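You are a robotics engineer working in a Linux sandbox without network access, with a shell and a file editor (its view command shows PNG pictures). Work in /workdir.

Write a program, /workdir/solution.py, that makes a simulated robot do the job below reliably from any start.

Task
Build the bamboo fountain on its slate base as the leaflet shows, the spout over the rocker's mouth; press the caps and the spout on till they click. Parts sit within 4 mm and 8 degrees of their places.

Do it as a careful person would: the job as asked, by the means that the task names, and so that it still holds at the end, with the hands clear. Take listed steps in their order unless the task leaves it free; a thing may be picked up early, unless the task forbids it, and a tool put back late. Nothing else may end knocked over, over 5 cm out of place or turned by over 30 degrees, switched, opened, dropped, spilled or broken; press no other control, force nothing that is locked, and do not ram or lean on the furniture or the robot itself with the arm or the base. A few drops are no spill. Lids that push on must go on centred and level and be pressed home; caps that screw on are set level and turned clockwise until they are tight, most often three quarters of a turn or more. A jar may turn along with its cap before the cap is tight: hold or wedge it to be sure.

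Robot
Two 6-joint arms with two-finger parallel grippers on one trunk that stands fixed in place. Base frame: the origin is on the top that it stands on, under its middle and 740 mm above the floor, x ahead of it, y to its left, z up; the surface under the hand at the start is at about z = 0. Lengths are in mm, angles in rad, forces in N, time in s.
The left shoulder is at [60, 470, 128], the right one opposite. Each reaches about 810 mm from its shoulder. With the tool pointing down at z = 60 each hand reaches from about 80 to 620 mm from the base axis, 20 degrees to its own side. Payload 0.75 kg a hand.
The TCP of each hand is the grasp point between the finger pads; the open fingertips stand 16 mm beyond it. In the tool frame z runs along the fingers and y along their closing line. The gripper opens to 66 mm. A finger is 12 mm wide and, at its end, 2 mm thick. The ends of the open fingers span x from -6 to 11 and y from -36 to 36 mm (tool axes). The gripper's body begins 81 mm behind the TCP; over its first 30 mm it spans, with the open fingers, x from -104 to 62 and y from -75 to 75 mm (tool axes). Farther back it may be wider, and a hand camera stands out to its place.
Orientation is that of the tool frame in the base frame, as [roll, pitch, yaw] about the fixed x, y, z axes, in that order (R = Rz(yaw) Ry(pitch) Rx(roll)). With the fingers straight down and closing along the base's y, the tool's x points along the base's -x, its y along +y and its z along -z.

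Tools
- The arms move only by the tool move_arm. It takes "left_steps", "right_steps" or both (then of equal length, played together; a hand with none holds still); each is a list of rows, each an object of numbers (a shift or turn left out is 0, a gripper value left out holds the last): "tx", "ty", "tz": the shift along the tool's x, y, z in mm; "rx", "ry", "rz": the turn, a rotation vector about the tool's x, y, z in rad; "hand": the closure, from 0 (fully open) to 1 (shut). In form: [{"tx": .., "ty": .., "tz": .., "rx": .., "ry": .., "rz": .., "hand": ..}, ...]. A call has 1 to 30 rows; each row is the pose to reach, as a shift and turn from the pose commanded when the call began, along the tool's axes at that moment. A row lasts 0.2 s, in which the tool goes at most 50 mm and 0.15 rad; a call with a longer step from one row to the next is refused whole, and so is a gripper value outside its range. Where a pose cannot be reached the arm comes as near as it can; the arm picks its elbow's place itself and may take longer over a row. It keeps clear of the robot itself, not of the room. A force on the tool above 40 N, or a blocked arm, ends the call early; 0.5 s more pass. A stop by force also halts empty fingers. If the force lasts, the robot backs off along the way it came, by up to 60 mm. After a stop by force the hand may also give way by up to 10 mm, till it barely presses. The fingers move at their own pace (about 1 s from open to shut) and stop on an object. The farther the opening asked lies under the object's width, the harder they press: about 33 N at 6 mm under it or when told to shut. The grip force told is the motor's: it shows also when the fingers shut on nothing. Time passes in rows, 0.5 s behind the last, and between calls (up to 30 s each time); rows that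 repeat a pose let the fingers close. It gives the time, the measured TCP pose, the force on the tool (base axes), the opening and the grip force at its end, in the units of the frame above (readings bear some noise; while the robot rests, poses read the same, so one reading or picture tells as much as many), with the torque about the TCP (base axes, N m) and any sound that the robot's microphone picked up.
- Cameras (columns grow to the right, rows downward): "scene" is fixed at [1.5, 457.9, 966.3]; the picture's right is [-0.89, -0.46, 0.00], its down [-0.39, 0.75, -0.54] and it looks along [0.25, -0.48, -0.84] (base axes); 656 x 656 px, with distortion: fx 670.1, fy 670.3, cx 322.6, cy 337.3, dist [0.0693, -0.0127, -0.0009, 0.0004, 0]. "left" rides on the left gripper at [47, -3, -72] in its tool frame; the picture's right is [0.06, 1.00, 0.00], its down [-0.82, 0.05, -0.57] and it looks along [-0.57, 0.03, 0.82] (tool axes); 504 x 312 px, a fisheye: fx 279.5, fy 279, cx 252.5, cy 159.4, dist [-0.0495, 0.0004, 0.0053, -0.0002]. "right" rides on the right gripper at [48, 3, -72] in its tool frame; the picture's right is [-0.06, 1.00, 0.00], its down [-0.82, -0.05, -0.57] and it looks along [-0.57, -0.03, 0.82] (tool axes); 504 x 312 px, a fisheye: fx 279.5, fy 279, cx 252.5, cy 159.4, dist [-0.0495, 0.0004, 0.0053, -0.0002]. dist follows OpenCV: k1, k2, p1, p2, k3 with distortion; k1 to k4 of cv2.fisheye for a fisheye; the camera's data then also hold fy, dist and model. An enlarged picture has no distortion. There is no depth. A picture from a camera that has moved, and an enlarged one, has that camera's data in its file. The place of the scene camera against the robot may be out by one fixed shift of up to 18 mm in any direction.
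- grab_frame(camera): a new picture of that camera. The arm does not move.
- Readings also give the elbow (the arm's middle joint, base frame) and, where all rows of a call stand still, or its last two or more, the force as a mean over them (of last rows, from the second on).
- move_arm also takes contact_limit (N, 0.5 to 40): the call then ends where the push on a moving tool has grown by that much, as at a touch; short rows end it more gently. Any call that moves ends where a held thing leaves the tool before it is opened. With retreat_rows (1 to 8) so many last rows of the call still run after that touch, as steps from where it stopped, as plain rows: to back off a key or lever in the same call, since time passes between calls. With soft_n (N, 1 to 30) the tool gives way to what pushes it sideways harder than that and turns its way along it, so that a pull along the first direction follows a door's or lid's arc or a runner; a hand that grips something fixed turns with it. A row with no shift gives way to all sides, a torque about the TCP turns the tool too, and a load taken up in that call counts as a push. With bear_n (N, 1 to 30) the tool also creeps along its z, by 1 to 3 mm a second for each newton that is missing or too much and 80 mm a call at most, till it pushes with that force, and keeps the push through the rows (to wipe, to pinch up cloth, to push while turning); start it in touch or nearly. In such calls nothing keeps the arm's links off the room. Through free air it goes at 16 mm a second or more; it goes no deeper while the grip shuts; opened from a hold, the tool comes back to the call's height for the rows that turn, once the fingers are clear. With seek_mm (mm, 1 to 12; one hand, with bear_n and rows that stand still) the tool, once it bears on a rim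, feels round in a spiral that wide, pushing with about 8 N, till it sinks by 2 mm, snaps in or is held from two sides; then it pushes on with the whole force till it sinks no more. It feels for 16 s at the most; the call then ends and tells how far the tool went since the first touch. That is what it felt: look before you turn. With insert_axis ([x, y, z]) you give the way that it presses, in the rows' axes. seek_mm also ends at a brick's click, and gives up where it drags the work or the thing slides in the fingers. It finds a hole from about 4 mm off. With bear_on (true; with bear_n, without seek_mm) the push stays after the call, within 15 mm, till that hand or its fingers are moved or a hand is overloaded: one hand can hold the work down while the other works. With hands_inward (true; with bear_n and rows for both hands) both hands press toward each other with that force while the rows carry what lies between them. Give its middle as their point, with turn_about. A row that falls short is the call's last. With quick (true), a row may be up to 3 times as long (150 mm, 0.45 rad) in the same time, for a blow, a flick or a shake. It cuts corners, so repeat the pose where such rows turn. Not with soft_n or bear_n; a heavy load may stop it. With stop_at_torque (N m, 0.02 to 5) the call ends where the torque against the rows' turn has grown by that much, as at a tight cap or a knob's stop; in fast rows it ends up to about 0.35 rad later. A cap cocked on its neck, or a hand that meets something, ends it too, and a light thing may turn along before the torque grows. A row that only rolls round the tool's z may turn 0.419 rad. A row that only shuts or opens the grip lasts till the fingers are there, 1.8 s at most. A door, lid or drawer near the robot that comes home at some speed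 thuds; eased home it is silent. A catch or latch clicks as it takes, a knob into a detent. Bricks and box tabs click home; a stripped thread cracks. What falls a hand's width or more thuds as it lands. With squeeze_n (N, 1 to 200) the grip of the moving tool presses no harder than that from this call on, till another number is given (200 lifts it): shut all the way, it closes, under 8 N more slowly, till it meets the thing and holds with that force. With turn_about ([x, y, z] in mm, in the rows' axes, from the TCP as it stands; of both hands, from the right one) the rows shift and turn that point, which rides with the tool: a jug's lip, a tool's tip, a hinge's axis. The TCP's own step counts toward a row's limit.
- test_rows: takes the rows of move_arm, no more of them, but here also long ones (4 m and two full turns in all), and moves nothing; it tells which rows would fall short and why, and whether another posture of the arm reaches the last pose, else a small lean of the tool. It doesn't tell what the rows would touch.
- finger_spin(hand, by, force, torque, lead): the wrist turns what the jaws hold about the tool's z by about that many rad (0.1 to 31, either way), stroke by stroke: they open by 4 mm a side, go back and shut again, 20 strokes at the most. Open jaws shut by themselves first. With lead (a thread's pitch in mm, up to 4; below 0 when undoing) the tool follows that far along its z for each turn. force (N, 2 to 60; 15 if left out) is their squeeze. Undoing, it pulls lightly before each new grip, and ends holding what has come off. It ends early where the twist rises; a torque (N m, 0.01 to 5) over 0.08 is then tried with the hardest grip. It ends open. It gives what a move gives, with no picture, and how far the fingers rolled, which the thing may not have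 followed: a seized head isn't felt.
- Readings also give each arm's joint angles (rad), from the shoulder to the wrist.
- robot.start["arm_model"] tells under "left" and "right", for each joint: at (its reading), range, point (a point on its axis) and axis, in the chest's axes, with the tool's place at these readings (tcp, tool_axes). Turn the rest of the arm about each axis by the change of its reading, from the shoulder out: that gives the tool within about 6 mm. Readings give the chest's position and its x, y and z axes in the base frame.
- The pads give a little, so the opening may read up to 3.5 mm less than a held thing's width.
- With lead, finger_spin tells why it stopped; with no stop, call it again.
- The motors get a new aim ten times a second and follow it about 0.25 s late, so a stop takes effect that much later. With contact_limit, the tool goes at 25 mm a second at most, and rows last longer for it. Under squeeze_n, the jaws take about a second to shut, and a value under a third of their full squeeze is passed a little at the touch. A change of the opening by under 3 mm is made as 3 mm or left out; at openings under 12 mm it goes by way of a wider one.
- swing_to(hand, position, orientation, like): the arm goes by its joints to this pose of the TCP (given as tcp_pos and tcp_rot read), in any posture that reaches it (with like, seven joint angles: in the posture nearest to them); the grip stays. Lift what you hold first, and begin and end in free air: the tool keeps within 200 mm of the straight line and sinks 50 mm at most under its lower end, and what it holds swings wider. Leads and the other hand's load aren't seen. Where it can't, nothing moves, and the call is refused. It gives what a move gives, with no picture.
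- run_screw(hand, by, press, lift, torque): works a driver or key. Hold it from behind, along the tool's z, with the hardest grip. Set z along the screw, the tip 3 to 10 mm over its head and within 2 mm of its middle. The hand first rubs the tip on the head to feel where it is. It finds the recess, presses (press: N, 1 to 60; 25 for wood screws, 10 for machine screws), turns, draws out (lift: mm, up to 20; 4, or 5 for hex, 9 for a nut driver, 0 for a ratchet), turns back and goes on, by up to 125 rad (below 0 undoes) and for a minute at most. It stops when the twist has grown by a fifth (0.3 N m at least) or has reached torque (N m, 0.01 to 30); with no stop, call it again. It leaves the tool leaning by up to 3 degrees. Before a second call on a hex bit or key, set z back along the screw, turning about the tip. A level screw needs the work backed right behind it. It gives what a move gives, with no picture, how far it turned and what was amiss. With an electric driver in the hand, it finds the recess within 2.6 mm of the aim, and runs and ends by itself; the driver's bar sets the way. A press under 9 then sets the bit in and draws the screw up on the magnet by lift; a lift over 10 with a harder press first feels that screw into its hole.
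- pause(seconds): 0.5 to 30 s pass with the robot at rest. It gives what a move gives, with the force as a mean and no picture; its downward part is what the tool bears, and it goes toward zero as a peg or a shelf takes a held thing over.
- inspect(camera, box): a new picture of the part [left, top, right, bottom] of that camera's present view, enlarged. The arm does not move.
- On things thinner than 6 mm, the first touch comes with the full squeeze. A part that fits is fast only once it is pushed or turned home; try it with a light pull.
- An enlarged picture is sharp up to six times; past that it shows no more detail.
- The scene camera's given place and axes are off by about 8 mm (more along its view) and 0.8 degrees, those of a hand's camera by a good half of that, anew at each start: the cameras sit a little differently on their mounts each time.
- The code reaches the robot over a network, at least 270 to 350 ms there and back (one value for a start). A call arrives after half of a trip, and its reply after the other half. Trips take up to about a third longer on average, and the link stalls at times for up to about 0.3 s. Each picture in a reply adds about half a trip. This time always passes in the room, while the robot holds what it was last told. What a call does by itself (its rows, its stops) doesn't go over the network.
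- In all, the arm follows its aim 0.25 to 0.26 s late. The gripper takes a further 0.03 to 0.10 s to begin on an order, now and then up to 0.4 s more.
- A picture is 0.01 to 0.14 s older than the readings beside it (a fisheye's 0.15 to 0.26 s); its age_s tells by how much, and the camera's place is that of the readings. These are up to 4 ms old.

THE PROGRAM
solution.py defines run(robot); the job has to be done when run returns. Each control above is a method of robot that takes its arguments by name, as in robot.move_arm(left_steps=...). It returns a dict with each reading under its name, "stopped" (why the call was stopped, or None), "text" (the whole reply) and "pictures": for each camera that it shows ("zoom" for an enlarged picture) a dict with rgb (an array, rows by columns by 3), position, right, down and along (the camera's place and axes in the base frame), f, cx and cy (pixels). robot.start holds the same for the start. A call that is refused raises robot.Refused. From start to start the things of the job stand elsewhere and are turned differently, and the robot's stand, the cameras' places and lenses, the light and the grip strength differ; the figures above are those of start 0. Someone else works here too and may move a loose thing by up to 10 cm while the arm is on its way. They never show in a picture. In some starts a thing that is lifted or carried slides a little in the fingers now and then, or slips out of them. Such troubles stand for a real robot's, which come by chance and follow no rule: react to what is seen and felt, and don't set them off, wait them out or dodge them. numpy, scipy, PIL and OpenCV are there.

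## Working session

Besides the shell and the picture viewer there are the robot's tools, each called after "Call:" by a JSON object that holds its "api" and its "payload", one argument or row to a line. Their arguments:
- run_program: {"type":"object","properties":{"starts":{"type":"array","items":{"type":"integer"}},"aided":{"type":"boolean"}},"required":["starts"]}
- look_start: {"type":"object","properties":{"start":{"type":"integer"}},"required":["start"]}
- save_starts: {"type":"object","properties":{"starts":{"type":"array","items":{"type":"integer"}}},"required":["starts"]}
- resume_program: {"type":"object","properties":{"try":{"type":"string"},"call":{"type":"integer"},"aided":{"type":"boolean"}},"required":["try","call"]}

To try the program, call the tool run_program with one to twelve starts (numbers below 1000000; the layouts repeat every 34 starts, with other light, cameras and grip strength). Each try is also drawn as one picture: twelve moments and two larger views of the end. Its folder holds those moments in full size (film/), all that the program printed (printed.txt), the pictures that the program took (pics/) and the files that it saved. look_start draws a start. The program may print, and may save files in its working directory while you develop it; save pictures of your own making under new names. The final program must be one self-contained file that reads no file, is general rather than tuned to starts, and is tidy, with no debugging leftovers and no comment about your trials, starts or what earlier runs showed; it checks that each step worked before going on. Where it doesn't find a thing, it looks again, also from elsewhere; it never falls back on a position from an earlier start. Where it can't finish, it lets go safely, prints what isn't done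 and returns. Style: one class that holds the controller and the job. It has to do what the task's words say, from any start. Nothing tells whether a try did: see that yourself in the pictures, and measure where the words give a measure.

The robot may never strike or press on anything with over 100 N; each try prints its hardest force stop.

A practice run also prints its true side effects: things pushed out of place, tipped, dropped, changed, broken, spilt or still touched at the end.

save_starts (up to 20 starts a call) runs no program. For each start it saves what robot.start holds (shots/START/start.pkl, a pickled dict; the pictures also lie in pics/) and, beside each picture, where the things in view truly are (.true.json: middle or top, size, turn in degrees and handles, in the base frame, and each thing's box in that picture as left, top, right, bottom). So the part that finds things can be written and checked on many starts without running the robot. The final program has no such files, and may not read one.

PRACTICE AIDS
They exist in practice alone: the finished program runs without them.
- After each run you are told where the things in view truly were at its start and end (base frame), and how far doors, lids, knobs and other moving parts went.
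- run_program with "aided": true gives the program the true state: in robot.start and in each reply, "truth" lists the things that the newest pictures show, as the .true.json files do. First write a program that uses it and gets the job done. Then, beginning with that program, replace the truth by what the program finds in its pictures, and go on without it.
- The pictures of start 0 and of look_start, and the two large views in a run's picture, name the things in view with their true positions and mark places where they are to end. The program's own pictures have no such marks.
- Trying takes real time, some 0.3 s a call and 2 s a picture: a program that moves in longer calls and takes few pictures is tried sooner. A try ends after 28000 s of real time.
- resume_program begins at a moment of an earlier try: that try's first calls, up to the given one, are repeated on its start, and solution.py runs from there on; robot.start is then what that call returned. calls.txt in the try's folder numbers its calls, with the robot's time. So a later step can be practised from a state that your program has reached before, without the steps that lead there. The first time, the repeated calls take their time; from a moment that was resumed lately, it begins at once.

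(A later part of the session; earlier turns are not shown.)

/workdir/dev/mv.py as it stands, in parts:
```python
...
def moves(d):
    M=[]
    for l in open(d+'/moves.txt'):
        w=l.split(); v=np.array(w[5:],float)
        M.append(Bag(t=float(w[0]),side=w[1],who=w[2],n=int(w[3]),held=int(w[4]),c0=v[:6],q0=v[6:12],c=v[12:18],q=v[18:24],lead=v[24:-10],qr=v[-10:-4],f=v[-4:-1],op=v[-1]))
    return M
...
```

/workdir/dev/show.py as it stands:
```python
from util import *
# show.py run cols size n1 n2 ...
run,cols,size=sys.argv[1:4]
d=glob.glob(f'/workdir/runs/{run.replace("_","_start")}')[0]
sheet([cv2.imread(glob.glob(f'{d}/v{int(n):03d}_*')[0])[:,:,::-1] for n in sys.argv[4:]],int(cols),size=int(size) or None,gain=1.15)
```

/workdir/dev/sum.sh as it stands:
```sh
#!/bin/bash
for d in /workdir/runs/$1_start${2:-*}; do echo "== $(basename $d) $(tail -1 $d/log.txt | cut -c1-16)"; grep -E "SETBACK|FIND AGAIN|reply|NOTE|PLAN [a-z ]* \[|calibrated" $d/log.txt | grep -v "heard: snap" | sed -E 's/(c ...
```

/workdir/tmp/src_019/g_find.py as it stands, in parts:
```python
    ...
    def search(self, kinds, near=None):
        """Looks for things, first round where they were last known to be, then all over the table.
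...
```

```bash
cd /workdir/dev && ./sum.sh 019 87 190; ./sum.sh 019 85 190; ./sum.sh 019 72 150
```

```text
== 019_start87 [3028.9 c 218] E
[ 112.6 c   6] calibrated left [2, 1, 6, 4, 2, 1, 7, 2, 7, 2, 2]
[ 216.7 c   9] calibrated right [6, 6, 2, 3, 3, 3, 5, 5, 7, 2, 2]
[ 644.2 c  53] NOTE DROP medium cane [370.  10. 105.]
[ 645.6 c  53]    reply: left None ['heard: thud'] [-1.079  0.796  0.494  0.23   1.765  1.717]
[ 649.3 c  53] SETBACK the medium cane slipped out of the fingers
[ 658.4 c  53] FIND AGAIN ['medium cane'] [366.99   -5.389  74.308]
[1245.7 c  85] NOTE DROP long cane [234. 353. 147.]
[1253.4 c  85] SETBACK the long cane slipped out of the fingers
[1262.4 c  85] FIND AGAIN ['long cane'] [359.45   14.558  72.913]
[1577.1 c 106]    reply: left stopped in row 8 (left hand): the force on the tool passed its limit at 40 N (the readings are from after the stop); the commanded pose is now the measured one 
[1577.1 c 106] SETBACK the left arm stopped: stopped in row 8 (left hand): the force on the tool passed its limit at 40 N (the readings are from after the stop); the commanded pose is now th
[1621.2 c 114]    reply: left stopped in row 5 (left hand): the force on the tool passed its limit at 48 N (the readings are from after the stop); the commanded pose is now the measured one 
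[1621.2 c 114] SETBACK the left arm stopped: stopped in row 5 (left hand): the force on the tool passed its limit at 48 N (the readings are from after the stop); the commanded pose is now th
[1677.8 c 125]    reply: left stopped in row 4 (left hand): the force on the tool passed its limit at 50 N (the readings are from after the stop); the commanded pose is now the measured one 
[1677.8 c 125] SETBACK the left arm stopped: stopped in row 4 (left hand): the force on the tool passed its limit at 50 N (the readings are from after the stop); the commanded pose is now th
[1722.5 c 135]    reply: left stopped in row 5 (left hand): the force on the tool passed its limit at 53 N (the readings are from after the stop); the commanded pose is now the measured one 
[1722.5 c 135] SETBACK the left arm stopped: stopped in row 5 (left hand): the force on the tool passed its limit at 53 N (the readings are from after the stop); the commanded pose is now th
[2134.1 c 161] NOTE DROP stone [377. -96. 161.]
[2136.0 c 161]    reply: right None ['heard: thud'] [ 0.859  0.49   1.005 -0.002  1.674 -0.33 ]
[2141.8 c 161] SETBACK the stone slipped out of the fingers
[2152.2 c 161] FIND AGAIN ['stone'] [301.3   -15.872  68.775]
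[2197.5 c 165] SETBACK the fingers missed the stone
[2229.2 c 170] NOTE moved stone
[2229.2 c 170] FIND AGAIN ['stone'] [376.201 -95.039   0.44 ]
[2617.5 c 190] NOTE DROP cap [249.  21. 185.]
[2619.0 c 190]    reply: left None ['heard: thud'] [-1.155  0.433  1.028 -0.08   1.578  0.316]
[2623.8 c 190] SETBACK the cap slipped out of the fingers
[2633.4 c 190] FIND AGAIN ['cap'] [336.88   82.001 155.497]
[2862.7 c 203] PLAN spout left [488. 600.   0.] cost 4.64
== 019_start85 [2574.8 c 172] E
[ 109.5 c   6] calibrated left [2, 2, 5, 1, 13, 1, 5, 3, 1, 2, 4]
[ 213.3 c   9] calibrated right [2, 3, 8, 1, 5, 37, 5, 104, 9, 6, 1]
[ 489.7 c  43] PLAN spout right [ 290. -520.   15.] cost 2.57
[ 636.2 c  51] NOTE DROP medium cane [319.  67. 125.]
[ 637.6 c  51]    reply: left None ['heard: thud'] [-0.92   0.37   1.19   0.007  1.702  0.894]
[ 645.1 c  51] SETBACK the medium cane slipped out of the fingers
[ 654.2 c  51] FIND AGAIN ['medium cane'] [ 418.041 -127.262   65.066]
[ 849.6 c  60] NOTE DROP longest cane [313. 211. 233.]
[ 851.0 c  60]    reply: left None ['heard: thud'] [-0.621 -0.229  1.48  -0.281  1.499  0.656]
[ 856.6 c  60] SETBACK the longest cane slipped out of the fingers
[ 865.5 c  60] FIND AGAIN ['longest cane'] [412.966 -72.425  74.094]
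[ 988.9 c  65] PLAN longest cane left [589. 519.  10.] cost 5.75
[1091.7 c  72] PLAN rail left [175. -17.   0.] cost 2.58
[1162.9 c  74] SETBACK the fingers missed the rail
[1172.1 c  76] FIND AGAIN ['rail'] [175.519 -16.433  -0.201]
[1409.4 c  85] NOTE DROP stone [ 354. -133.  126.]
[1411.0 c  85]    reply: right None ['heard: thud'] [ 0.871  0.374  1.307 -0.017  1.489  0.34 ]
[1415.6 c  85] SETBACK the stone slipped out of the fingers
[1426.0 c  85] FIND AGAIN ['stone'] [ 354.015 -133.207   69.423]
[1537.5 c  91] FIND AGAIN ['stone'] [ 154.275 -340.974   19.2  ]
[1603.3 c  97]    reply: right stopped in row 4 (right hand): the force on the tool passed its limit at 46 N (the readings are from after the stop); the commanded pose is now the measured on
[1603.3 c  97] SETBACK the right arm stopped: stopped in row 4 (right hand): the force on the tool passed its limit at 46 N (the readings are from after the stop); the commanded pose is now 
[1661.2 c 106] FIND AGAIN ['stone'] [ 193.55  -349.991   18.262]
[1721.9 c 111] SETBACK the stone has shifted in the fingers
[1728.3 c 112] PLAN stone right [140.  62.   0.] cost 3.09
[1785.7 c 116]    reply: right stopped in row 30 (right hand): the held thing left the tool; the commanded pose is now the measured one ['heard: thud', 'stopped in row 30 (right hand): the h
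[1785.7 c 116] SETBACK the right arm stopped: stopped in row 30 (right hand): the held thing left the tool; the commanded pose is now the measured one
[1796.0 c 116] FIND AGAIN ['stone'] [ 352.973 -135.693  112.424]
[1920.4 c 125] NOTE DROP bowl [ 412. -205.  225.]
[1922.7 c 125]    reply: right None ['heard: thud'] [ 0.775  0.22   1.213 -0.229  1.56   0.234]
[1929.4 c 125] SETBACK the bowl slipped out of the fingers
[1938.9 c 125] FIND AGAIN ['bowl'] [352.432  44.016  62.155]
[2405.8 c 154]    reply: right None ["right hand out of reach, approached as far as the arm can: row 3 (row 3: the arm would meet the robot's body; short by 4.0 mm and 0.0 rad)"] [-0.81  -0.
[2405.8 c 154] SETBACK the right arm fell short
[2411.6 c 157] PLAN spout right [ 458. -449.   15.] cost 7.0
[2548.0 c 171] NOTE amiss stone
== 019_start72 [3824.0 c 292] E
[ 244.6 c  10] calibrated left [3, 10, 3, 5, 3, 3, 1, 2, 4, 3, 4]
[ 356.0 c  13] calibrated right [2, 5, 3, 4, 8, 2, 13, 20, 3, 9, 3]
[ 606.1 c  45] PLAN post left [491. 556.  14.] cost 1.62
[ 760.6 c  52] NOTE DROP medium cane [422.  -6. 158.]
[ 762.0 c  52]    reply: left None ['heard: thud'] [-0.979  0.649  0.613  0.162  1.503 -0.443]
[ 766.5 c  52] SETBACK the medium cane slipped out of the fingers
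[ 775.7 c  52] FIND AGAIN ['medium cane'] [430.45  -68.103  70.29 ]
[1251.8 c  71] PLAN medium cane right [  81. -179.   11.] cost 5.82
[1273.4 c  73] NOTE twin medium cane [0.758 0.879]
[1273.4 c  75] PLAN medium cane right [ 230. -303.   11.] cost 5.26
[1401.7 c  82] NOTE DROP long cane [435. -24. 177.]
[1403.1 c  82]    reply: left None ['heard: thud'] [-0.932  0.658  0.508 -0.019  1.466  0.129]
[1407.2 c  82] SETBACK the long cane slipped out of the fingers
[1416.5 c  82] FIND AGAIN ['long cane'] [430.232 -43.097  70.097]
[1446.7 c  85] PLAN column right [ 416. -415.    0.] cost 0.02
[1546.4 c  96] FIND AGAIN ['long cane'] [408.17  -83.389  31.679]
[1624.9 c 107] FIND AGAIN ['long cane'] [403.723 -84.164  31.729]
[1710.6 c 119] FIND AGAIN ['long cane'] [401.288 -86.182  31.916]
[1797.3 c 131] FIND AGAIN ['long cane'] [417.477 -93.517  31.621]
[1884.1 c 143] FIND AGAIN ['long cane'] [417.196 -94.985  31.276]
[1979.8 c 155] FIND AGAIN ['long cane'] [417.447 -94.782  31.479]
[2073.1 c 167] FIND AGAIN ['long cane'] [416.343 -94.772  31.804]
[2168.4 c 180] FIND AGAIN ['long cane'] [416.507 -95.582  31.292]
[2240.3 c 193] FIND AGAIN ['long cane'] [415.533 -96.51   31.828]
[2331.6 c 206] FIND AGAIN ['long cane'] [415.19  -96.294  32.167]
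[2415.9 c 218] FIND AGAIN ['long cane'] [415.483 -96.162  31.99 ]
[2540.0 c 226] NOTE DROP longest cane [398. 382. 200.]
[2541.4 c 226]    reply: left None ['heard: thud'] [-0.232 -0.213  1.529 -0.035  1.6    0.304]
[2547.5 c 226] SETBACK the longest cane slipped out of the fingers
[2555.8 c 226] FIND AGAIN ['longest cane'] [428.639 -17.379  74.766]
[2772.7 c 238] PLAN longest cane left [199.   4.  10.] cost 5.55
[2789.3 c 240] NOTE twin longest cane [0.807 0.943]
[3122.1 c 253] NOTE DROP bowl [390.  18. 149.]
[3123.5 c 253]    reply: right None ['heard: thud'] [ 1.075  0.759  0.597 -0.222  1.604 -1.888]
[3129.6 c 253] SETBACK the bowl slipped out of the fingers
[3143.6 c 253] FIND AGAIN ['bowl'] [368.573 101.477  62.215]
[3405.0 c 268] NOTE moved holder
[3405.0 c 268] FIND AGAIN ['holder'] [351.851 365.35   -0.32 ]
[3641.0 c 278] PLAN spout left [153. 218.   0.] cost 4.71
```

```bash
cd /workdir/dev && awk -F'[][ ]+' '$2>1262 && $2<1800' ../runs/019_start87/log.txt | grep -v "board\|findings\|reply" | cut -c1-180 | head -50; awk '$1>1560 && $1<1580 {print $1,$2,$3,$4,$(NF-3),$(NF-2),$(NF-1),$NF}' ../runs/019_start87/moves.txt
```

```text
[1262.4 c  85] FIND AGAIN ['long cane'] [359.45   14.558  72.913]
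[1295.5 c  85] search 48 6 views; MB 433
[1323.1 c  86] search 49 9 views; MB 433
[1415.8 c  89] search 50 26 views; MB 433
[1415.8 c  90]   rivals 0.79 [0.705]
[1415.8 c  90] found long cane [234.6 346.6  58.3] z [ 0.   -0.15  0.99] fill 0.82 match 0.79 shown 2.61
[1426.6 c  91] PLAN long cane left final cost 0.16 pad [ 0.  0. 88.] z [ 0.042 -0.108 -0.993] [ 0.184 -0.182 -0.966] 30 30
[1441.9 c  92]   v051 locate long cane 0.98/180 0.99/143 0.90/214 1.00/63 strain 2.13
[1441.9 c  92]     moved [-0.487 -0.586 -1.225] [-0.077 -0.961  6.37 ] trim [ 0.103 -0.279 -0.031] fill [0.875 0.718 0.803] match 0.94
[1450.3 c  92]   gripped long cane 10.4 of 12 33.1 [[-0.5, -0.2, 2.8], [-0.2, -0.7, 1.8]]
[1458.4 c  92]   v052 load long cane 0.96/157 0.93/145 0.95/200 0.95/578 strain 1.64
[1458.4 c  92]     grip [-0.145  0.125 -1.717] [-0.609  0.093 -0.53 ] trim [ 0.224 -0.485 -0.479] [-0.279 -0.012 -0.087] tip [ 0.497 -0.042  1.213] match 0.94
[1464.6 c  93]   v053 load long cane 0.96/155 0.94/144 0.96/185 0.96/551 strain 1.11
[1464.6 c  93]     grip [0.175 0.053 0.304] [ 0.139 -0.107  0.193] trim [0.17  0.154 0.521] [-0.009  0.055 -0.018] tip [0.075 0.037 0.181] match 0.95
[1464.6 c  93]     align [0.472 0.578 1.214] 0.17 [[-0.6, -0.5, -9.7], [-0.9, 0.3, -3.7], [-0.4, -0.5, -1.0]]
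[1475.7 c  93]     lower [(18.0, -0.3, 0.5, 18.0, 0.1), (14.0, 0.5, -0.9, 16.1, 2.7), (10.0, 0.1, -0.4, 12.0, 3.3), (6.0, -0.4, -0.8, 8.4, 3.2), (2.0, 1.5, 0.1, 4.0, 3.6), (-2.0, -
[1475.7 c  93]   v054 load long cane 0.98/119 0.93/114 0.96/134 0.98/493 strain 1.06
[1475.7 c  93]     grip [ 0.256  0.051 -0.097] [ 0.042  0.027 -0.3  ] trim [ 0.139 -0.351 -0.262] [-0.054  0.072 -0.015] tip [-0.288 -0.301 -0.233] match 0.95
[1483.3 c  93]   v055 locate long cane 0.97/179 0.96/139 0.94/185 0.96/542 strain 1.24
[1483.3 c  93]     moved [-0.508 -0.558 -0.113] [-0.112 -0.209  1.441] trim [-0.427  0.218  0.081] fill [0.93  0.9   0.918] match 0.95
[1483.3 c  93] RESULT long cane [66.654 61.676  5.887] [0.763 0.004] False
[1483.3 c  94] PLAN longest cane left final cost 0.01 pad [  0.   0. 106.] z [-0.119  0.116 -0.986] [ 0. -0. -1.] 30 30
[1491.3 c  95]   v056 locate longest cane 0.95/221 0.98/101 0.95/159 0.00/0 strain 1.66
[1491.3 c  95]     moved [-0.189  0.678 -0.403] [ 0.652 -0.439  4.265] trim [ 0.326 -0.312 -0.203] fill [0.87  0.967 0.878] match 0.95
[1503.8 c  95]   gripped longest cane 10.4 of 12 32.6 [[-1.2, 0.2, 1.2], [0.6, 1.4, 0.3], [-0.6, 1.4, -1.2], [0.2, 1.2, 1.2], [0.9, 0.5, -1.2]]
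[1511.5 c  95]   v057 load longest cane 0.95/192 0.95/112 0.95/241 0.93/552 strain 1.6
[1511.5 c  95]     grip [0.615 0.02  0.212] [-0.274 -0.774  0.601] trim [0.173 0.947 0.119] [-0.163  0.13   0.067] tip [ 0.775  0.151 -0.074] match 0.94
[1520.5 c  96]   v058 load longest cane 0.96/194 0.95/115 0.96/226 0.93/563 strain 1.38
[1520.5 c  96]     grip [ 0.321 -0.022 -0.246] [ 0.082 -0.089  0.684] trim [ 0.463 -0.569 -0.347] [0.053 0.019 0.043] tip [ 0.184 -0.437 -0.092] match 0.95
[1520.5 c  96]     align [-0.24  -0.115 -0.318] 0.14 [[-1.5, 1.2, -8.1], [-1.4, 2.2, -6.0], [-1.2, 2.0, -4.8], [-0.4, 0.9, -2.4], [0.4, -0.3, 0.2]]
[1529.2 c  96]     lower [(17.7, -0.3, -0.1, 17.0, 3.2), (13.7, -1.0, 0.9, 11.7, 1.7), (2.0, -1.0, 0.9, 1.8, 1.9), (-2.0, -0.8, 0.6, -0.3, 3.3), (-3.0, -0.5, 0.2, -1.4, 8.9)]
[1529.2 c  96]   v059 load longest cane 0.96/152 1.00/94 0.96/176 0.94/569 strain 1.54
[1529.2 c  96]     grip [ 0.143  0.029 -0.039] [0.036 0.28  0.521] trim [ 0.368 -0.3    1.311] [-0.048 -0.062 -0.072] tip [0.114 0.148 1.347] match 0.95
[1538.4 c  96]   v060 locate longest cane 0.95/206 0.98/99 0.95/220 0.94/560 strain 1.45
[1538.4 c  96]     moved [-0.208  0.259 -0.092] [0.066 0.164 0.544] trim [-0.364  0.958 -0.978] fill [0.946 0.933 0.888] match 0.94
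[1538.4 c  96] RESULT longest cane [39.671 61.621  5.909] [0.345 0.003] False
[1568.9 c 106]   v061 locate rail 1.00/383 0.70/357 0.94/266 0.00/0 strain 3.74
[1568.9 c 106]     moved [0.121 0.615 0.027] [-0.58  -0.412 -0.365] trim [-0.042  0.712 -0.26 ] fill [0.777 0.653 0.762] match 0.87
[1577.1 c 106] SETBACK the left arm stopped: stopped in row 8 (left hand): the force on the tool passed its limit at 40 N (the readings are from after the stop); the commanded pose
[1612.6 c 114]   v062 locate rail 1.00/386 0.73/370 0.95/267 0.00/0 strain 3.56
[1612.6 c 114]     moved [1.001 0.95  0.037] [-0.849 -0.458 -0.098] trim [ 0.113  0.36  -0.274] fill [0.789 0.645 0.755] match 0.89
[1621.2 c 114] SETBACK the left arm stopped: stopped in row 5 (left hand): the force on the tool passed its limit at 48 N (the readings are from after the stop); the commanded pose
[1635.8 c 115]   v063 locate short cane 0.97/129 0.90/134 0.95/138 0.97/450 strain 1.06
[1635.8 c 115]     moved [ 0.329 -0.047 -0.04 ] [-0.125 -0.041 -0.757] trim [ 0.173  0.161 -0.498] fill [0.97  0.863 0.972] match 0.93
[1635.8 c 115]   v064 locate medium cane 0.99/152 0.93/159 0.94/167 0.97/455 strain 1.16
[1635.8 c 115]     moved [ 0.488 -0.485 -0.015] [-0.001  0.02  -1.513] trim [ 0.306  0.242 -0.575] fill [0.965 0.912 0.929] match 0.94
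[1635.8 c 116]   v065 locate long cane 0.98/178 0.94/202 0.96/187 0.97/462 strain 1.15
[1635.8 c 116]     moved [-0.438 -0.589 -0.073] [-0.065  0.02   1.022] trim [ 0.513  0.549 -0.324] fill [0.928 0.895 0.918] match 0.95
[1635.8 c 116]   v066 locate longest cane 0.97/206 0.96/235 0.95/206 0.97/453 strain 1.24
[1635.8 c 116]     moved [-0.234  0.271 -0.049] [ 0.063  0.21  -1.452] trim [ 0.552  0.791 -0.26 ] fill [0.938 0.902 0.904] match 0.95
1567.6 left follow/travel/touch 20 -0.3 0.4 3.0 0.0
1568.9 left grip/touch/drag 2 -0.4 -1.0 2.3 0.0
1573.3 left follow/slide/touch 5 -0.8 -0.4 3.2 0.0
1574.5 left follow/settle/touch 2 -2.4 2.8 0.3 0.0
1577.1 left follow/slide/touch 8 -1.4 -1.1 2.0 0.0
1578.8 left grip/let_go/recover 2 1.6 0.8 1.7 15.1
```

```bash
cd /workdir/dev && awk -F'[][ ]+' '$2>1416 && $2<1720' ../runs/019_start72/log.txt | grep -v "board\|findings\|reply" | cut -c1-180 | head -60
```

```text
[1416.5 c  82] FIND AGAIN ['long cane'] [430.232 -43.097  70.097]
[1446.7 c  82] search 58 6 views; MB 358
[1446.7 c  83]   rivals 0.88 [0.783]
[1446.7 c  83] found long cane [395.4 -70.7  29.6] z [-0.66 -0.75 -0.04] fill 0.97 match 0.88 shown 3.06
[1446.7 c  85] PLAN column right [ 416. -415.    0.] cost 0.02 pad [ 0.  0. 86.] z [ 0.001  0.007 -1.   ] [ 0.  0. -1.] 48 48
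[1462.4 c  86]   v059 locate column 0.98/412 0.97/421 1.00/271 0.97/125 strain 1.34
[1462.4 c  86]     moved [-0.922  1.049  0.088] [-0.407  0.071 -3.442] trim [-0.26  -0.216  0.176] fill [0.987 0.957 0.892] match 0.98
[1470.4 c  86]   gripped column 28.7 of 30 32.9 [[1.0, 0.5, -0.1], [-0.1, 0.3, -0.2]]
[1477.7 c  86]   v060 load column 1.00/318 0.98/307 0.96/280 0.00/0 strain 1.69
[1477.7 c  86]     grip [ 0.216 -0.315 -1.932] [ 0.408 -0.117  0.529] trim [-0.152 -0.03   0.355] [-0.111  0.124 -0.012] tip [-0.165 -1.111  2.303] match 0.97
[1480.7 c  86]   v061 load column 0.98/318 0.97/308 0.97/280 0.00/0 strain 1.33
[1480.7 c  86]     grip [-0.014  0.235 -0.25 ] [ 0.057 -0.057  0.518] trim [ 0.294 -0.265 -0.186] [ 0.078  0.023 -0.013] tip [0.314 0.03  0.063] match 0.97
[1480.7 c  86]     align [ 1.141 -1.283  4.907] 0.38 [[-0.9, 1.3, -4.8]]
[1486.5 c  86]     lower [(2.0, -0.2, -0.5, 0.7, 5.7), (-2.0, 1.2, 0.3, 0.8, 2.9), (-3.0, 1.2, 0.5, 0.8, 11.3)]
[1493.0 c  86]   v062 locate column 1.00/420 0.98/422 1.00/254 0.00/0 strain 2.36
[1493.0 c  86]     moved [0.589 0.466 0.674] [-0.061  0.037  7.274] trim [-0.484  0.09  -0.927] fill [0.978 0.964 0.884] match 0.99
[1493.0 c  86] RESULT column [439.221  52.007   0.674] [1.009 0.001] False
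[1507.2 c  91]   v063 locate long cane 0.97/176 0.58/257 0.91/220 0.99/249 strain 1.27
[1507.2 c  91]     moved [-0.741 -0.182  0.538] [-0.714 -1.047  0.03 ] trim [-0.227 -0.752 -0.186] fill [0.952 0.953 0.975] match 0.79
[1526.0 c  93]   v064 locate long cane 0.38/172 0.30/249 0.51/271 1.00/175 strain 7.25
[1526.0 c  93]     moved [-11.003  18.338  -1.46 ] [0.474 0.315 0.653] trim [-0.768  0.353  0.326] fill [0.608 0.573 0.6  ] match 0.4
[1537.4 c  95]   v065 locate long cane 0.31/218 0.30/237 0.36/264 0.97/382 strain 6.89
[1537.4 c  95]     moved [-15.813  12.446  -2.038] [0.833 0.04  1.033] trim [-0.267  0.877  0.998] fill [0.543 0.509 0.514] match 0.32
[1546.4 c  96]   v066 locate long cane 0.28/223 0.32/226 0.49/193 0.97/379 strain 6.91
[1546.4 c  96]     moved [-17.684   9.189  -3.457] [ 1.762 -1.659  2.132] trim [-0.793  0.356  1.1  ] fill [0.481 0.458 0.672] match 0.35
[1546.4 c  96] FIND AGAIN ['long cane'] [408.17  -83.389  31.679]
[1575.9 c  97] search 67 6 views; MB 358
[1575.9 c  97]   rivals 0.87 [0.705]
[1575.9 c  97] found long cane [391.4 -71.8  29.6] z [-0.65 -0.75 -0.04] fill 0.96 match 0.87 shown 2.85
[1590.6 c 101]   v068 locate long cane 0.99/119 0.71/255 0.97/182 0.97/266 strain 1.38
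[1590.6 c 101]     moved [-0.776  0.058  0.264] [-0.3   -0.252 -0.079] trim [ 0.147 -0.281  0.191] fill [0.926 0.944 0.981] match 0.85
[1608.8 c 103]   v069 locate long cane 0.20/189 0.20/179 0.43/214 0.94/227 strain 8.07
[1608.8 c 103]     moved [-20.793   4.13   -8.574] [ 7.098 -7.427 -0.235] trim [0.092 0.143 0.532] fill [0.338 0.402 0.494] match 0.28
[1617.1 c 105]   v070 locate long cane 0.20/188 0.42/163 0.04/202 0.92/406 strain 6.31
[1617.1 c 105]     moved [ 3.708 16.644 -8.211] [ 1.112 -1.304  2.661] trim [-0.536  0.416  1.364] fill [0.052 0.573 0.216] match 0.21
[1624.9 c 107]   v071 locate long cane 0.17/51 0.36/247 0.33/253 0.99/175 strain 6.31
[1624.9 c 107]     moved [-11.248  14.908  -1.505] [-0.071  0.123  0.147] trim [ 0.032 -0.115  0.382] fill [0.067 0.542 0.569] match 0.32
[1624.9 c 107] FIND AGAIN ['long cane'] [403.723 -84.164  31.729]
[1662.3 c 108] search 72 6 views; MB 358
[1662.3 c 108]   rivals 0.85 [0.686]
[1662.3 c 108] found long cane [389.  -73.9  29.6] z [-0.65 -0.76 -0.04] fill 0.96 match 0.85 shown 3.96
[1676.5 c 113]   v073 locate long cane 1.00/118 0.60/272 0.94/224 0.99/270 strain 1.82
[1676.5 c 113]     moved [-0.3    0.501  0.205] [-0.347 -0.203  0.038] trim [ 0.003 -0.692 -0.146] fill [0.936 0.9   0.987] match 0.79
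[1694.4 c 115]   v074 locate long cane 0.21/161 0.20/263 0.26/272 1.00/188 strain 6.31
[1694.4 c 115]     moved [-14.429   9.205   3.343] [-0.511 -1.087  2.812] trim [ 0.101  0.658 -0.083] fill [0.482 0.281 0.5  ] match 0.22
[1703.1 c 117]   v075 locate long cane 0.35/215 0.32/261 0.49/252 1.00/388 strain 6.61
[1703.1 c 117]     moved [-10.599  15.334  -1.495] [-0.192  0.041  0.418] trim [-0.095  0.084 -0.08 ] fill [0.609 0.55  0.595] match 0.38
[1710.6 c 119]   v076 locate long cane 0.33/221 0.24/243 0.31/248 1.00/367 strain 6.45
[1710.6 c 119]     moved [-15.842   9.15   -2.695] [ 0.654 -0.932  0.465] trim [-0.32   0.023  1.44 ] fill [0.526 0.498 0.507] match 0.29
[1710.6 c 119] FIND AGAIN ['long cane'] [401.288 -86.182  31.916]
```

```bash
cd /workdir/dev && grep -E "rail" ../runs/019_start87/log.txt | cut -c1-200; awk '$1>1560 && $1<1900 && $3 ~ /touch|drag/ {print $1,$2,$3,$4,$(NF-3),$(NF-2),$(NF-1),$NF}' ../runs/019_start87/moves.txt; python show.py 019_87 1 1300 61; cp ../tmp/a.png ../tmp/b.png;  python show.py 019_72 1 1300 63 64
```

```text
[ 356.0 c  37] found rail [100.9 341.6   5.6] z [ 0. -0.  1.] fill 0.73 match 0.92 shown 2.0
[1568.9 c 106]   v061 locate rail 1.00/383 0.70/357 0.94/266 0.00/0 strain 3.74
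[1612.6 c 114]   v062 locate rail 1.00/386 0.73/370 0.95/267 0.00/0 strain 3.56
[1668.1 c 125]   v067 locate rail 1.00/302 0.65/310 0.94/267 0.00/0 strain 3.38
[1713.6 c 135]   v068 locate rail 1.00/302 0.63/311 0.95/267 0.00/0 strain 3.24
[1767.2 c 146]   v073 locate rail 1.00/312 0.77/330 0.94/267 0.00/0 strain 3.63
[1784.6 c 147]   v074 locate rail 1.00/336 0.78/454 0.99/242 0.00/0 strain 5.46
[1784.6 c 147] RESULT rail [-207.839 -213.385   -0.418] [5.997 0.292] False
[1784.6 c 147] PLAN rail left final cost 1.56 pad [ 0.  0. 10.] z [-0.257 -0.013 -0.966] [ 0.001 -0.259 -0.966] 42 42
[1793.3 c 148]   v075 locate rail 1.00/337 1.00/350 0.99/243 0.00/0 strain 1.32
[1802.0 c 148]   gripped rail 23.0 of 24 33.0 [[1.4, -2.7, -0.6], [-0.0, -0.7, 1.2], [-0.2, 0.3, 0.3], [-1.1, -1.5, -0.9], [-1.1, 0.5, -0.1], [0.3, -0.5, -1.2], [0.6, -1.1, -2.2], [-0.6, -0.3, 0.4], [
[1809.9 c 148]   v076 load rail 1.00/234 1.00/292 0.99/216 0.95/403 strain 1.06
[1818.9 c 148]   v077 load rail 1.00/229 1.00/291 0.95/216 0.96/432 strain 1.21
[1844.4 c 149]   v078 load rail 0.93/204 1.00/85 0.87/175 0.98/356 strain 1.31
[1852.4 c 150]   v079 locate rail 0.90/294 0.95/193 0.87/245 0.97/438 strain 1.19
[1852.4 c 150] RESULT rail [79.13  62.604 47.075] [0.616 0.003] False
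[2214.8 c 168]   v098 locate rail 0.92/297 0.90/199 0.79/242 0.96/392 strain 1.98
[3008.2 c 212]   v161 locate rail 0.85/301 0.89/111 0.85/242 0.95/436 strain 1.4
1567.6 left follow/travel/touch 20 -0.3 0.4 3.0 0.0
1568.9 left grip/touch/drag 2 -0.4 -1.0 2.3 0.0
1573.3 left follow/slide/touch 5 -0.8 -0.4 3.2 0.0
1574.5 left follow/settle/touch 2 -2.4 2.8 0.3 0.0
1577.1 left follow/slide/touch 8 -1.4 -1.1 2.0 0.0
1607.6 left follow/travel/touch 6 -1.2 -0.7 -4.3 65.8
1611.2 left follow/travel/touch 8 0.7 -0.2 2.6 0.0
1612.6 left grip/touch/drag 2 -0.1 -0.4 3.6 0.0
1616.7 left follow/slide/touch 5 -1.6 -1.0 3.7 0.0
1619.4 left follow/slide/touch 9 -2.3 2.9 34.9 0.0
1621.2 left follow/slide/drag 5 -0.4 2.7 4.1 0.6
1666.8 left follow/travel/touch 23 0.4 -1.0 3.2 0.0
1668.1 left grip/touch/drag 2 0.3 0.2 3.7 0.0
1672.3 left follow/slide/touch 5 0.5 -0.9 3.1 0.0
1673.6 left follow/settle/touch 2 1.0 -0.2 2.4 0.0
1676.1 left follow/slide/touch 8 0.4 5.3 32.3 0.0
1677.8 left follow/slide/drag 5 -1.2 1.8 2.6 9.8
1708.8 left follow/travel/touch 6 -1.6 -0.4 -3.7 65.5
1712.3 left follow/travel/touch 8 0.1 -1.4 4.0 0.0
1713.6 left grip/touch/drag 2 0.8 -0.1 3.7 0.0
1718.1 left follow/slide/touch 5 0.2 -1.7 3.1 0.0
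1720.8 left follow/slide/touch 9 -2.5 7.7 34.5 0.0
1722.5 left follow/slide/drag 5 -0.8 -1.1 4.0 0.0
1765.9 left follow/travel/touch 16 -0.8 -0.5 3.3 0.0
1767.2 left grip/touch/drag 2 0.0 -0.5 4.1 0.0
1771.2 left follow/slide/touch 5 2.3 -0.1 3.4 0.0
1774.1 left follow/slide/touch 10 -0.5 1.8 16.3 0.0
1775.9 left follow/slide/drag 4 -2.5 8.2 35.3 0.0
1779.4 left follow/slide/drag 13 1.6 9.3 8.2 0.0
1782.4 left follow/withdraw/drag 10 0.6 1.0 -3.9 0.0
1784.6 left grip/drag/move_one 2 -0.3 0.8 -3.1 65.5
```

View /workdir/tmp/b.png

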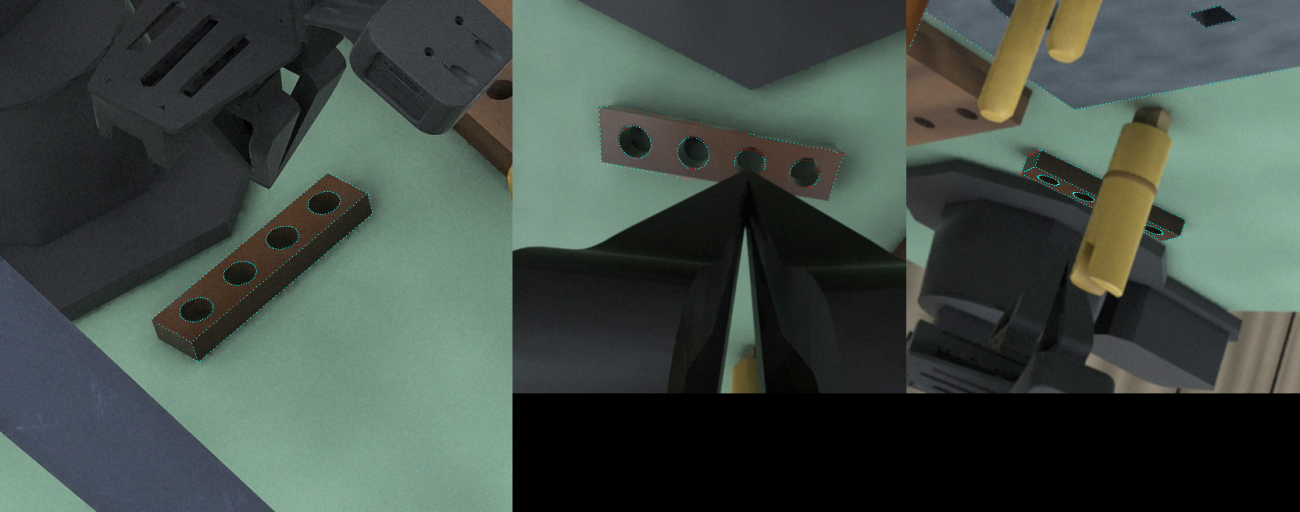

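View /workdir/tmp/a.png

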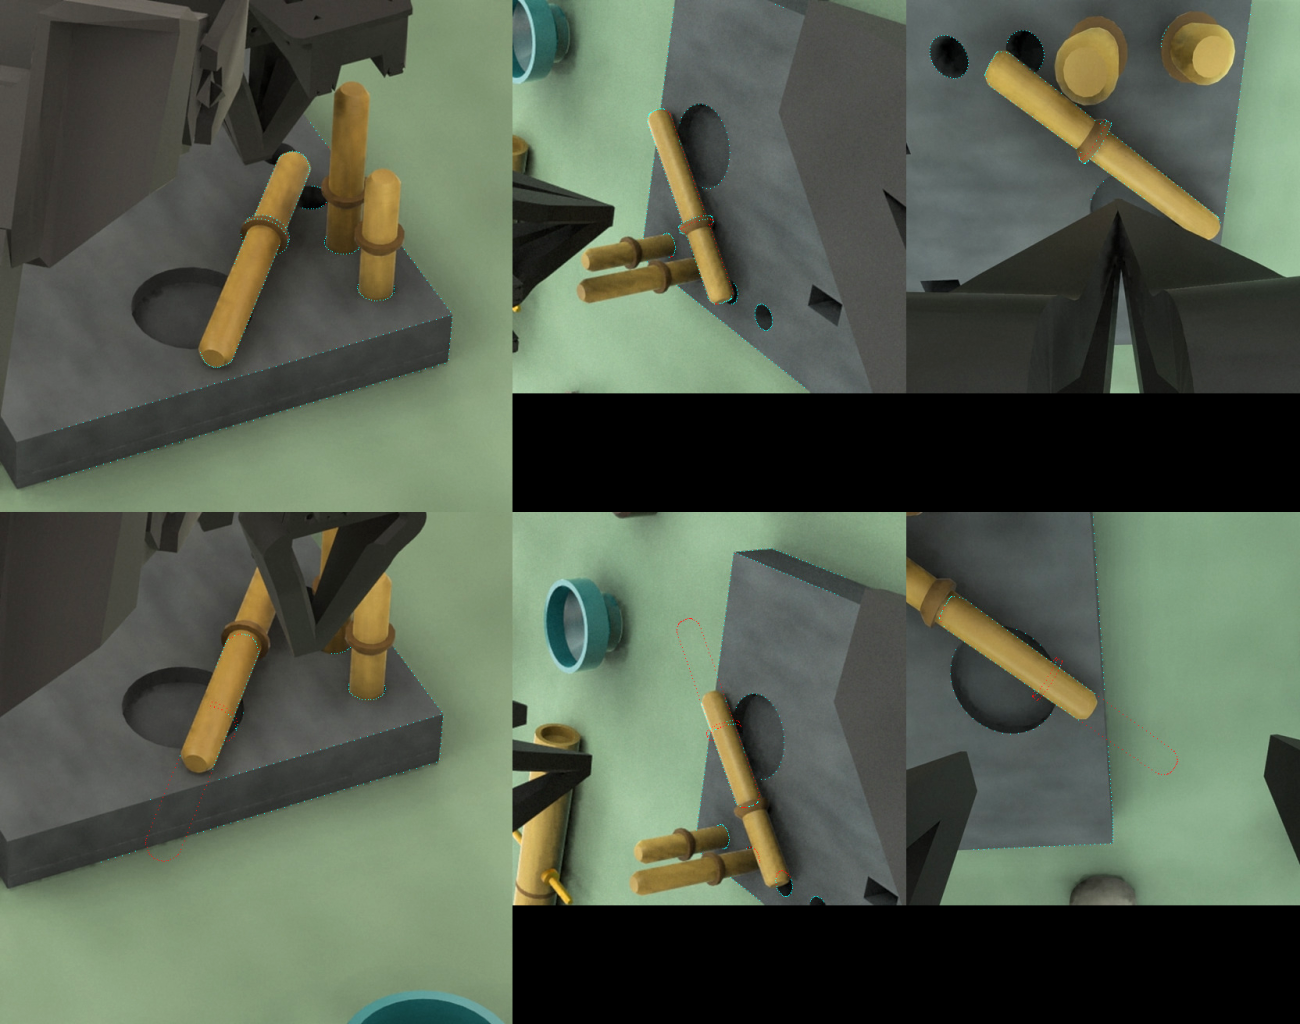

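```bash
cd /workdir/runs && python3 - <<'E'
import glob,collections,numpy as np
D=collections.defaultdict(list)
for f in glob.glob('01[5-9]_*/moves.txt'):
    for l in open(f):
        w=l.split()
        D[w[2]].append((np.linalg.norm([float(x) for x in w[-4:-1]]),f[:-10],w[0]))
for k,v in sorted(D.items()):
    a=np.array([x[0] for x in v])
    print(k,len(a),np.percentile(a,[50,99,99.9,100]).round(1), (a>12).sum())
for k in ('follow/settle/align','follow/settle/take','follow/slide/take','follow/slide/put'):
    print(k,[(round(a),b[2:].replace('_start','_'),round(float(c))) for a,b,c in D[k] if a>12][:60])
E
grep -n "def paced" -A14 ../src/a_kin.py
```

```text
follow/dev_drop/put 77 [11.  19.3 19.7 19.7] 30
follow/settle/align 1856 [ 6.7 21.9 23.2 23.8] 438
follow/settle/take 786 [ 5.  21.2 25.8 26.1] 92
follow/settle/touch 73 [ 5.7 17.  17.4 17.5] 14
follow/sink/lower 4533 [ 5.6 21.1 22.9 25.6] 996
follow/slide/drag 84 [11.4 36.4 36.7 36.7] 40
follow/slide/put 744 [ 7.6 22.5 23.4 23.8] 260
follow/slide/take 1514 [ 4.  18.4 20.6 29.7] 167
follow/slide/touch 284 [12.6 32.8 35.3 35.4] 152
follow/travel/go_to_any 5818 [ 7.4 17.9 19.6 21. ] 895
follow/travel/put 950 [ 5.8 22.5 23.  23.2] 348
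follow/travel/take 1025 [ 3.8 19.5 21.5 22.3] 84
follow/travel/touch 160 [ 9.5 21.  21.6 21.7] 69
follow/withdraw/drag 40 [4.7 5.7 5.8 5.8] 0
follow/withdraw/let_go 810 [ 5.8 18.8 19.9 21.4] 205
follow/withdraw/press 97 [15.3 19.4 20.  20. ] 71
follow/withdraw/put 83 [ 5.1 16.2 16.9 16.9] 7
follow/withdraw/recover 106 [ 5.5 18.9 19.  19. ] 33
follow/withdraw/take 744 [ 5.3 13.9 19.2 20. ] 12
grip/dev_drop/put 152 [ 4.7 18.9 20.3 20.4] 20
grip/drag/move_one 40 [4.1 5.8 6.  6.1] 0
grip/let_go/put 1314 [ 4.5 17.2 20.9 21.4] 119
grip/let_go/recover 306 [ 4.7 17.9 20.1 20.1] 40
grip/press/advance 97 [ 6.8 18.7 18.8 18.8] 19
grip/recover/assemble 105 [ 5.3 19.6 20.2 20.2] 34
grip/recover/leave 1 [4.7 4.7 4.7 4.7] 0
grip/take/bring 756 [ 4.  17.6 21.7 23.9] 43
grip/touch/drag 45 [3.3 6.5 7.7 7.9] 0
grip/touch/press 97 [13.9 20.5 21.3 21.4] 60
push/press/advance 430 [17.6 29.8 30.8 30.8] 346
relax/push/press 97 [ 5.5 14.5 16.1 16.2] 7
relax/put/bring 281 [ 3.1 15.7 17.4 17.5] 17
relax/put/leave 1 [9.3 9.3 9.3 9.3] 0
wake/survey/build 80 [ 6.1 18.6 18.6 18.6] 9
follow/settle/align [(20, '5_11', 359), (16, '5_11', 360), (17, '5_11', 365), (17, '5_11', 475), (12, '5_11', 479), (18, '5_11', 595), (14, '5_11', 766), (16, '5_11', 818), (15, '5_11', 1250), (13, '5_53', 355), (13, '5_53', 490), (16, '5_53', 542), (16, '5_53', 658), (15, '5_53', 935), (18, '5_53', 1101), (17, '5_53', 1102), (17, '5_53', 1241), (21, '8_69', 350), (22, '8_69', 352), (13, '8_69', 411), (18, '8_69', 766), (18, '8_69', 767), (14, '8_69', 896), (22, '8_69', 1587), (22, '8_69', 1589), (22, '8_69', 1590), (23, '8_69', 1591), (17, '8_69', 1596), (17, '8_69', 1604), (22, '8_69', 1710), (19, '8_69', 1712), (17, '8_48', 647), (17, '8_48', 709), (16, '8_48', 711), (13, '8_48', 716), (12, '8_48', 720), (13, '8_48', 770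), (14, '8_48', 949), (13, '8_48', 1010), (13, '8_48', 1014), (22, '8_48', 1275), (13, '8_48', 1278), (19, '8_48', 1928), (16, '8_48', 1954), (13, '8_48', 1988), (22, '9_73', 790), (14, '9_73', 911), (12, '9_73', 1530), (22, '9_73', 1673), (21, '9_84', 423), (12, '9_84', 664), (14, '9_84', 666), (19, '9_84', 740), (12, '9_84', 744), (18, '9_84', 1573), (14, '9_84', 1577), (16, '9_75', 596), (15, '9_75', 597), (16, '9_75', 601), (15, '9_75', 602)]
follow/settle/take [(15, '5_11', 641), (14, '5_11', 642), (19, '5_11', 643), (15, '5_11', 698), (16, '5_11', 752), (15, '8_69', 644), (13, '8_69', 812), (14, '8_48', 1363), (15, '8_48', 1435), (15, '8_48', 2390), (15, '8_48', 2392), (16, '9_73', 836), (18, '9_73', 1046), (20, '9_73', 1048), (20, '9_73', 1049), (13, '9_73', 1050), (13, '9_84', 797), (14, '9_84', 1647), (16, '8_79', 992), (16, '8_79', 1049), (14, '9_85', 571), (18, '6_38', 717), (13, '8_34', 411), (19, '8_34', 412), (19, '8_34', 414), (18, '8_34', 415), (21, '8_34', 416), (22, '8_34', 417), (26, '8_34', 419), (14, '8_34', 536), (19, '8_34', 591), (21, '8_34', 1324), (20, '8_34', 1325), (24, '8_34', 1326), (23, '8_34', 1328), (26, '8_34', 1329), (25, '8_34', 1330), (18, '6_37', 653), (17, '6_37', 711), (12, '6_37', 1062), (15, '6_37', 1066), (13, '6_37', 1068), (15, '8_78', 1198), (14, '8_78', 1312), (13, '8_78', 1484), (13, '8_78', 1664), (18, '6_50', 1383), (19, '6_50', 1384), (16, '5_13', 722), (18, '5_13', 1321), (22, '5_13', 1325), (13, '8_71', 476), (17, '8_71', 924), (14, '8_71', 1073), (13, '8_71', 1176), (12, '5_7', 1558), (13, '5_7', 1562), (13, '9_80', 1128), (13, '9_80', 1866), (14, '9_83', 2662)]
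follow/slide/take [(16, '5_11', 637), (18, '5_11', 640), (12, '5_11', 694), (15, '5_11', 696), (13, '5_11', 749), (14, '5_11', 798), (20, '5_11', 1192), (17, '5_11', 1194), (12, '5_53', 1029), (12, '8_69', 330), (12, '8_69', 333), (15, '8_69', 640), (19, '8_69', 642), (14, '8_69', 1364), (16, '8_48', 1259), (16, '8_48', 1362), (18, '8_48', 1366), (13, '8_48', 1431), (15, '8_48', 1433), (12, '8_48', 2330), (14, '8_48', 2383), (14, '8_48', 2389), (14, '9_73', 833), (15, '9_73', 835), (16, '9_73', 1043), (20, '9_73', 1045), (13, '9_73', 1207), (13, '9_84', 793), (14, '9_84', 796), (21, '9_84', 1248), (14, '9_75', 884), (12, '9_75', 1431), (13, '8_79', 987), (16, '8_79', 990), (14, '8_79', 1094), (18, '9_85', 1768), (15, '9_86', 1300), (15, '6_38', 371), (13, '6_38', 714), (16, '6_38', 716), (14, '8_34', 534), (17, '8_34', 587), (18, '8_34', 589), (17, '8_34', 735), (19, '8_34', 737), (16, '8_34', 1158), (14, '8_34', 1852), (12, '8_34', 1854), (17, '6_37', 649), (16, '6_37', 652), (13, '6_37', 707), (19, '6_37', 710), (13, '6_37', 885), (15, '6_37', 1061), (15, '6_37', 1065), (14, '8_78', 397), (13, '8_78', 1195), (13, '8_78', 1197), (14, '8_78', 1310), (13, '8_78', 1483)]
follow/slide/put [(22, '5_11', 357), (20, '5_11', 421), (18, '5_11', 474), (21, '5_11', 593), (13, '5_11', 654), (21, '5_11', 982), (20, '5_11', 1037), (12, '5_11', 1210), (14, '5_11', 1248), (17, '5_53', 347), (16, '5_53', 404), (16, '5_53', 657), (19, '5_53', 786), (12, '5_53', 934), (17, '5_53', 1099), (18, '5_53', 1240), (17, '8_69', 346), (15, '8_69', 408), (20, '8_69', 765), (15, '8_69', 895), (14, '8_69', 1034), (14, '8_69', 1098), (23, '8_69', 1528), (23, '8_69', 1586), (20, '8_48', 646), (19, '8_48', 708), (17, '8_48', 766), (13, '8_48', 1008), (23, '8_48', 1274), (13, '8_48', 1721), (19, '8_48',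 1927), (19, '8_48', 1953), (18, '8_48', 2245), (14, '9_73', 455), (14, '9_73', 910), (24, '9_73', 1529), (21, '9_73', 1672), (23, '9_73', 1819), (15, '9_84', 373), (21, '9_84', 422), (18, '9_84', 739), (19, '9_84', 1572), (15, '9_84', 1754), (13, '9_75', 594), (18, '9_75', 652), (14, '9_75', 958), (13, '9_75', 1199), (16, '9_75', 1956), (23, '8_79', 473), (18, '8_79', 575), (14, '8_79', 705), (18, '8_79', 861), (21, '8_79', 936), (14, '8_79', 1062), (19, '9_85', 750), (19, '9_85', 802), (17, '9_85', 1235), (14, '9_85', 2341), (21, '9_86', 444), (14, '9_86', 1076)]
197:def paced(path, pace):
198-    """Postures along a path, one for each row, that ease in and out and lie at most pace apart."""
199-    postures = subdivided(path, 15)
200-    lengths = np.cumsum([0] + [stride(a, b) + 1e-6 for a, b in zip(postures, postures[1:])])
201-    for count in itertools.count(1):
202-        speeds = np.minimum(np.minimum(np.arange(count) + 1, np.arange(count, 0, -1)), 3) / 3
203-        if speeds.sum() * pace >= lengths[-1]:
204-            stops = np.cumsum(speeds) / speeds.sum() * lengths[-1]
205-            return np.array([np.interp(stops, lengths, joint) for joint in postures.T]).T
```

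```bash
cd /workdir/runs && python3 - <<'E'
import glob,re,numpy as np
for f in sorted(glob.glob('01[4-9]_*/log.txt')):
    final=False; seq=[]; name=''
    for l in open(f):
        if 'PLAN' in l: final='final' in l; name=l.split('PLAN')[1][:20]
        m=re.search(r'align \[([^]]*)\] ([\d.]+)',l)
        if m:
            seq.append((round(float(m[1].split()[2]),1),float(m[2])))
        elif 'lower' in l or 'SETBACK' in l or 'PLAN' in l:
            if final and (any(z>3.5 for z,a in seq) or len(seq)==4): print(f[:-8],l[:8],name,seq)
            seq=[]
E
```

```text
014_start16 [1625.9   rocker right final  [(7.6, 11.63)]
014_start16 [1700.7   rocker right final  [(7.7, 11.48), (7.2, 10.67)]
014_start16 [1773.0   rocker right final  [(7.0, 8.54)]
014_start16 [1942.3   rocker right final  [(7.6, 14.08)]
014_start7 [1233.0   rocker right final  [(7.0, 11.67)]
014_start7 [1311.4   rocker right final  [(7.3, 10.0)]
014_start7 [1394.6   rocker right final  [(6.9, 10.51)]
014_start7 [1478.8   rocker right final  [(7.5, 9.32)]
014_start7 [1597.5   rocker right final  [(6.9, 14.94), (5.6, 14.67)]
014_start7 [1676.3   rocker right final  [(6.5, 13.77)]
018_start71 [ 691.5   long cane left fina [(1.7, 0.31), (5.0, 0.38), (0.5, 0.14), (-0.5, 0.3)]
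018_start76 [2141.8   cap left final cost [(-0.4, 6.54), (2.6, 6.71), (-0.9, 1.55), (-0.9, 1.54)]
018_start76 [2175.9   cap left final cost [(1.1, 6.59), (0.6, 6.03), (-1.5, 2.44), (-0.7, 1.69)]
019_start75 [2124.7   spout right final c [(1.1, 2.7), (1.8, 2.56), (-1.3, 4.3), (2.0, 4.27)]
019_start83 [1665.6   cap right final cos [(7.2, 5.33), (7.1, 5.33), (6.0, 5.66)]
019_start83 [1797.3   cap left final cost [(6.2, 4.88), (5.8, 5.07), (5.9, 4.99)]
```

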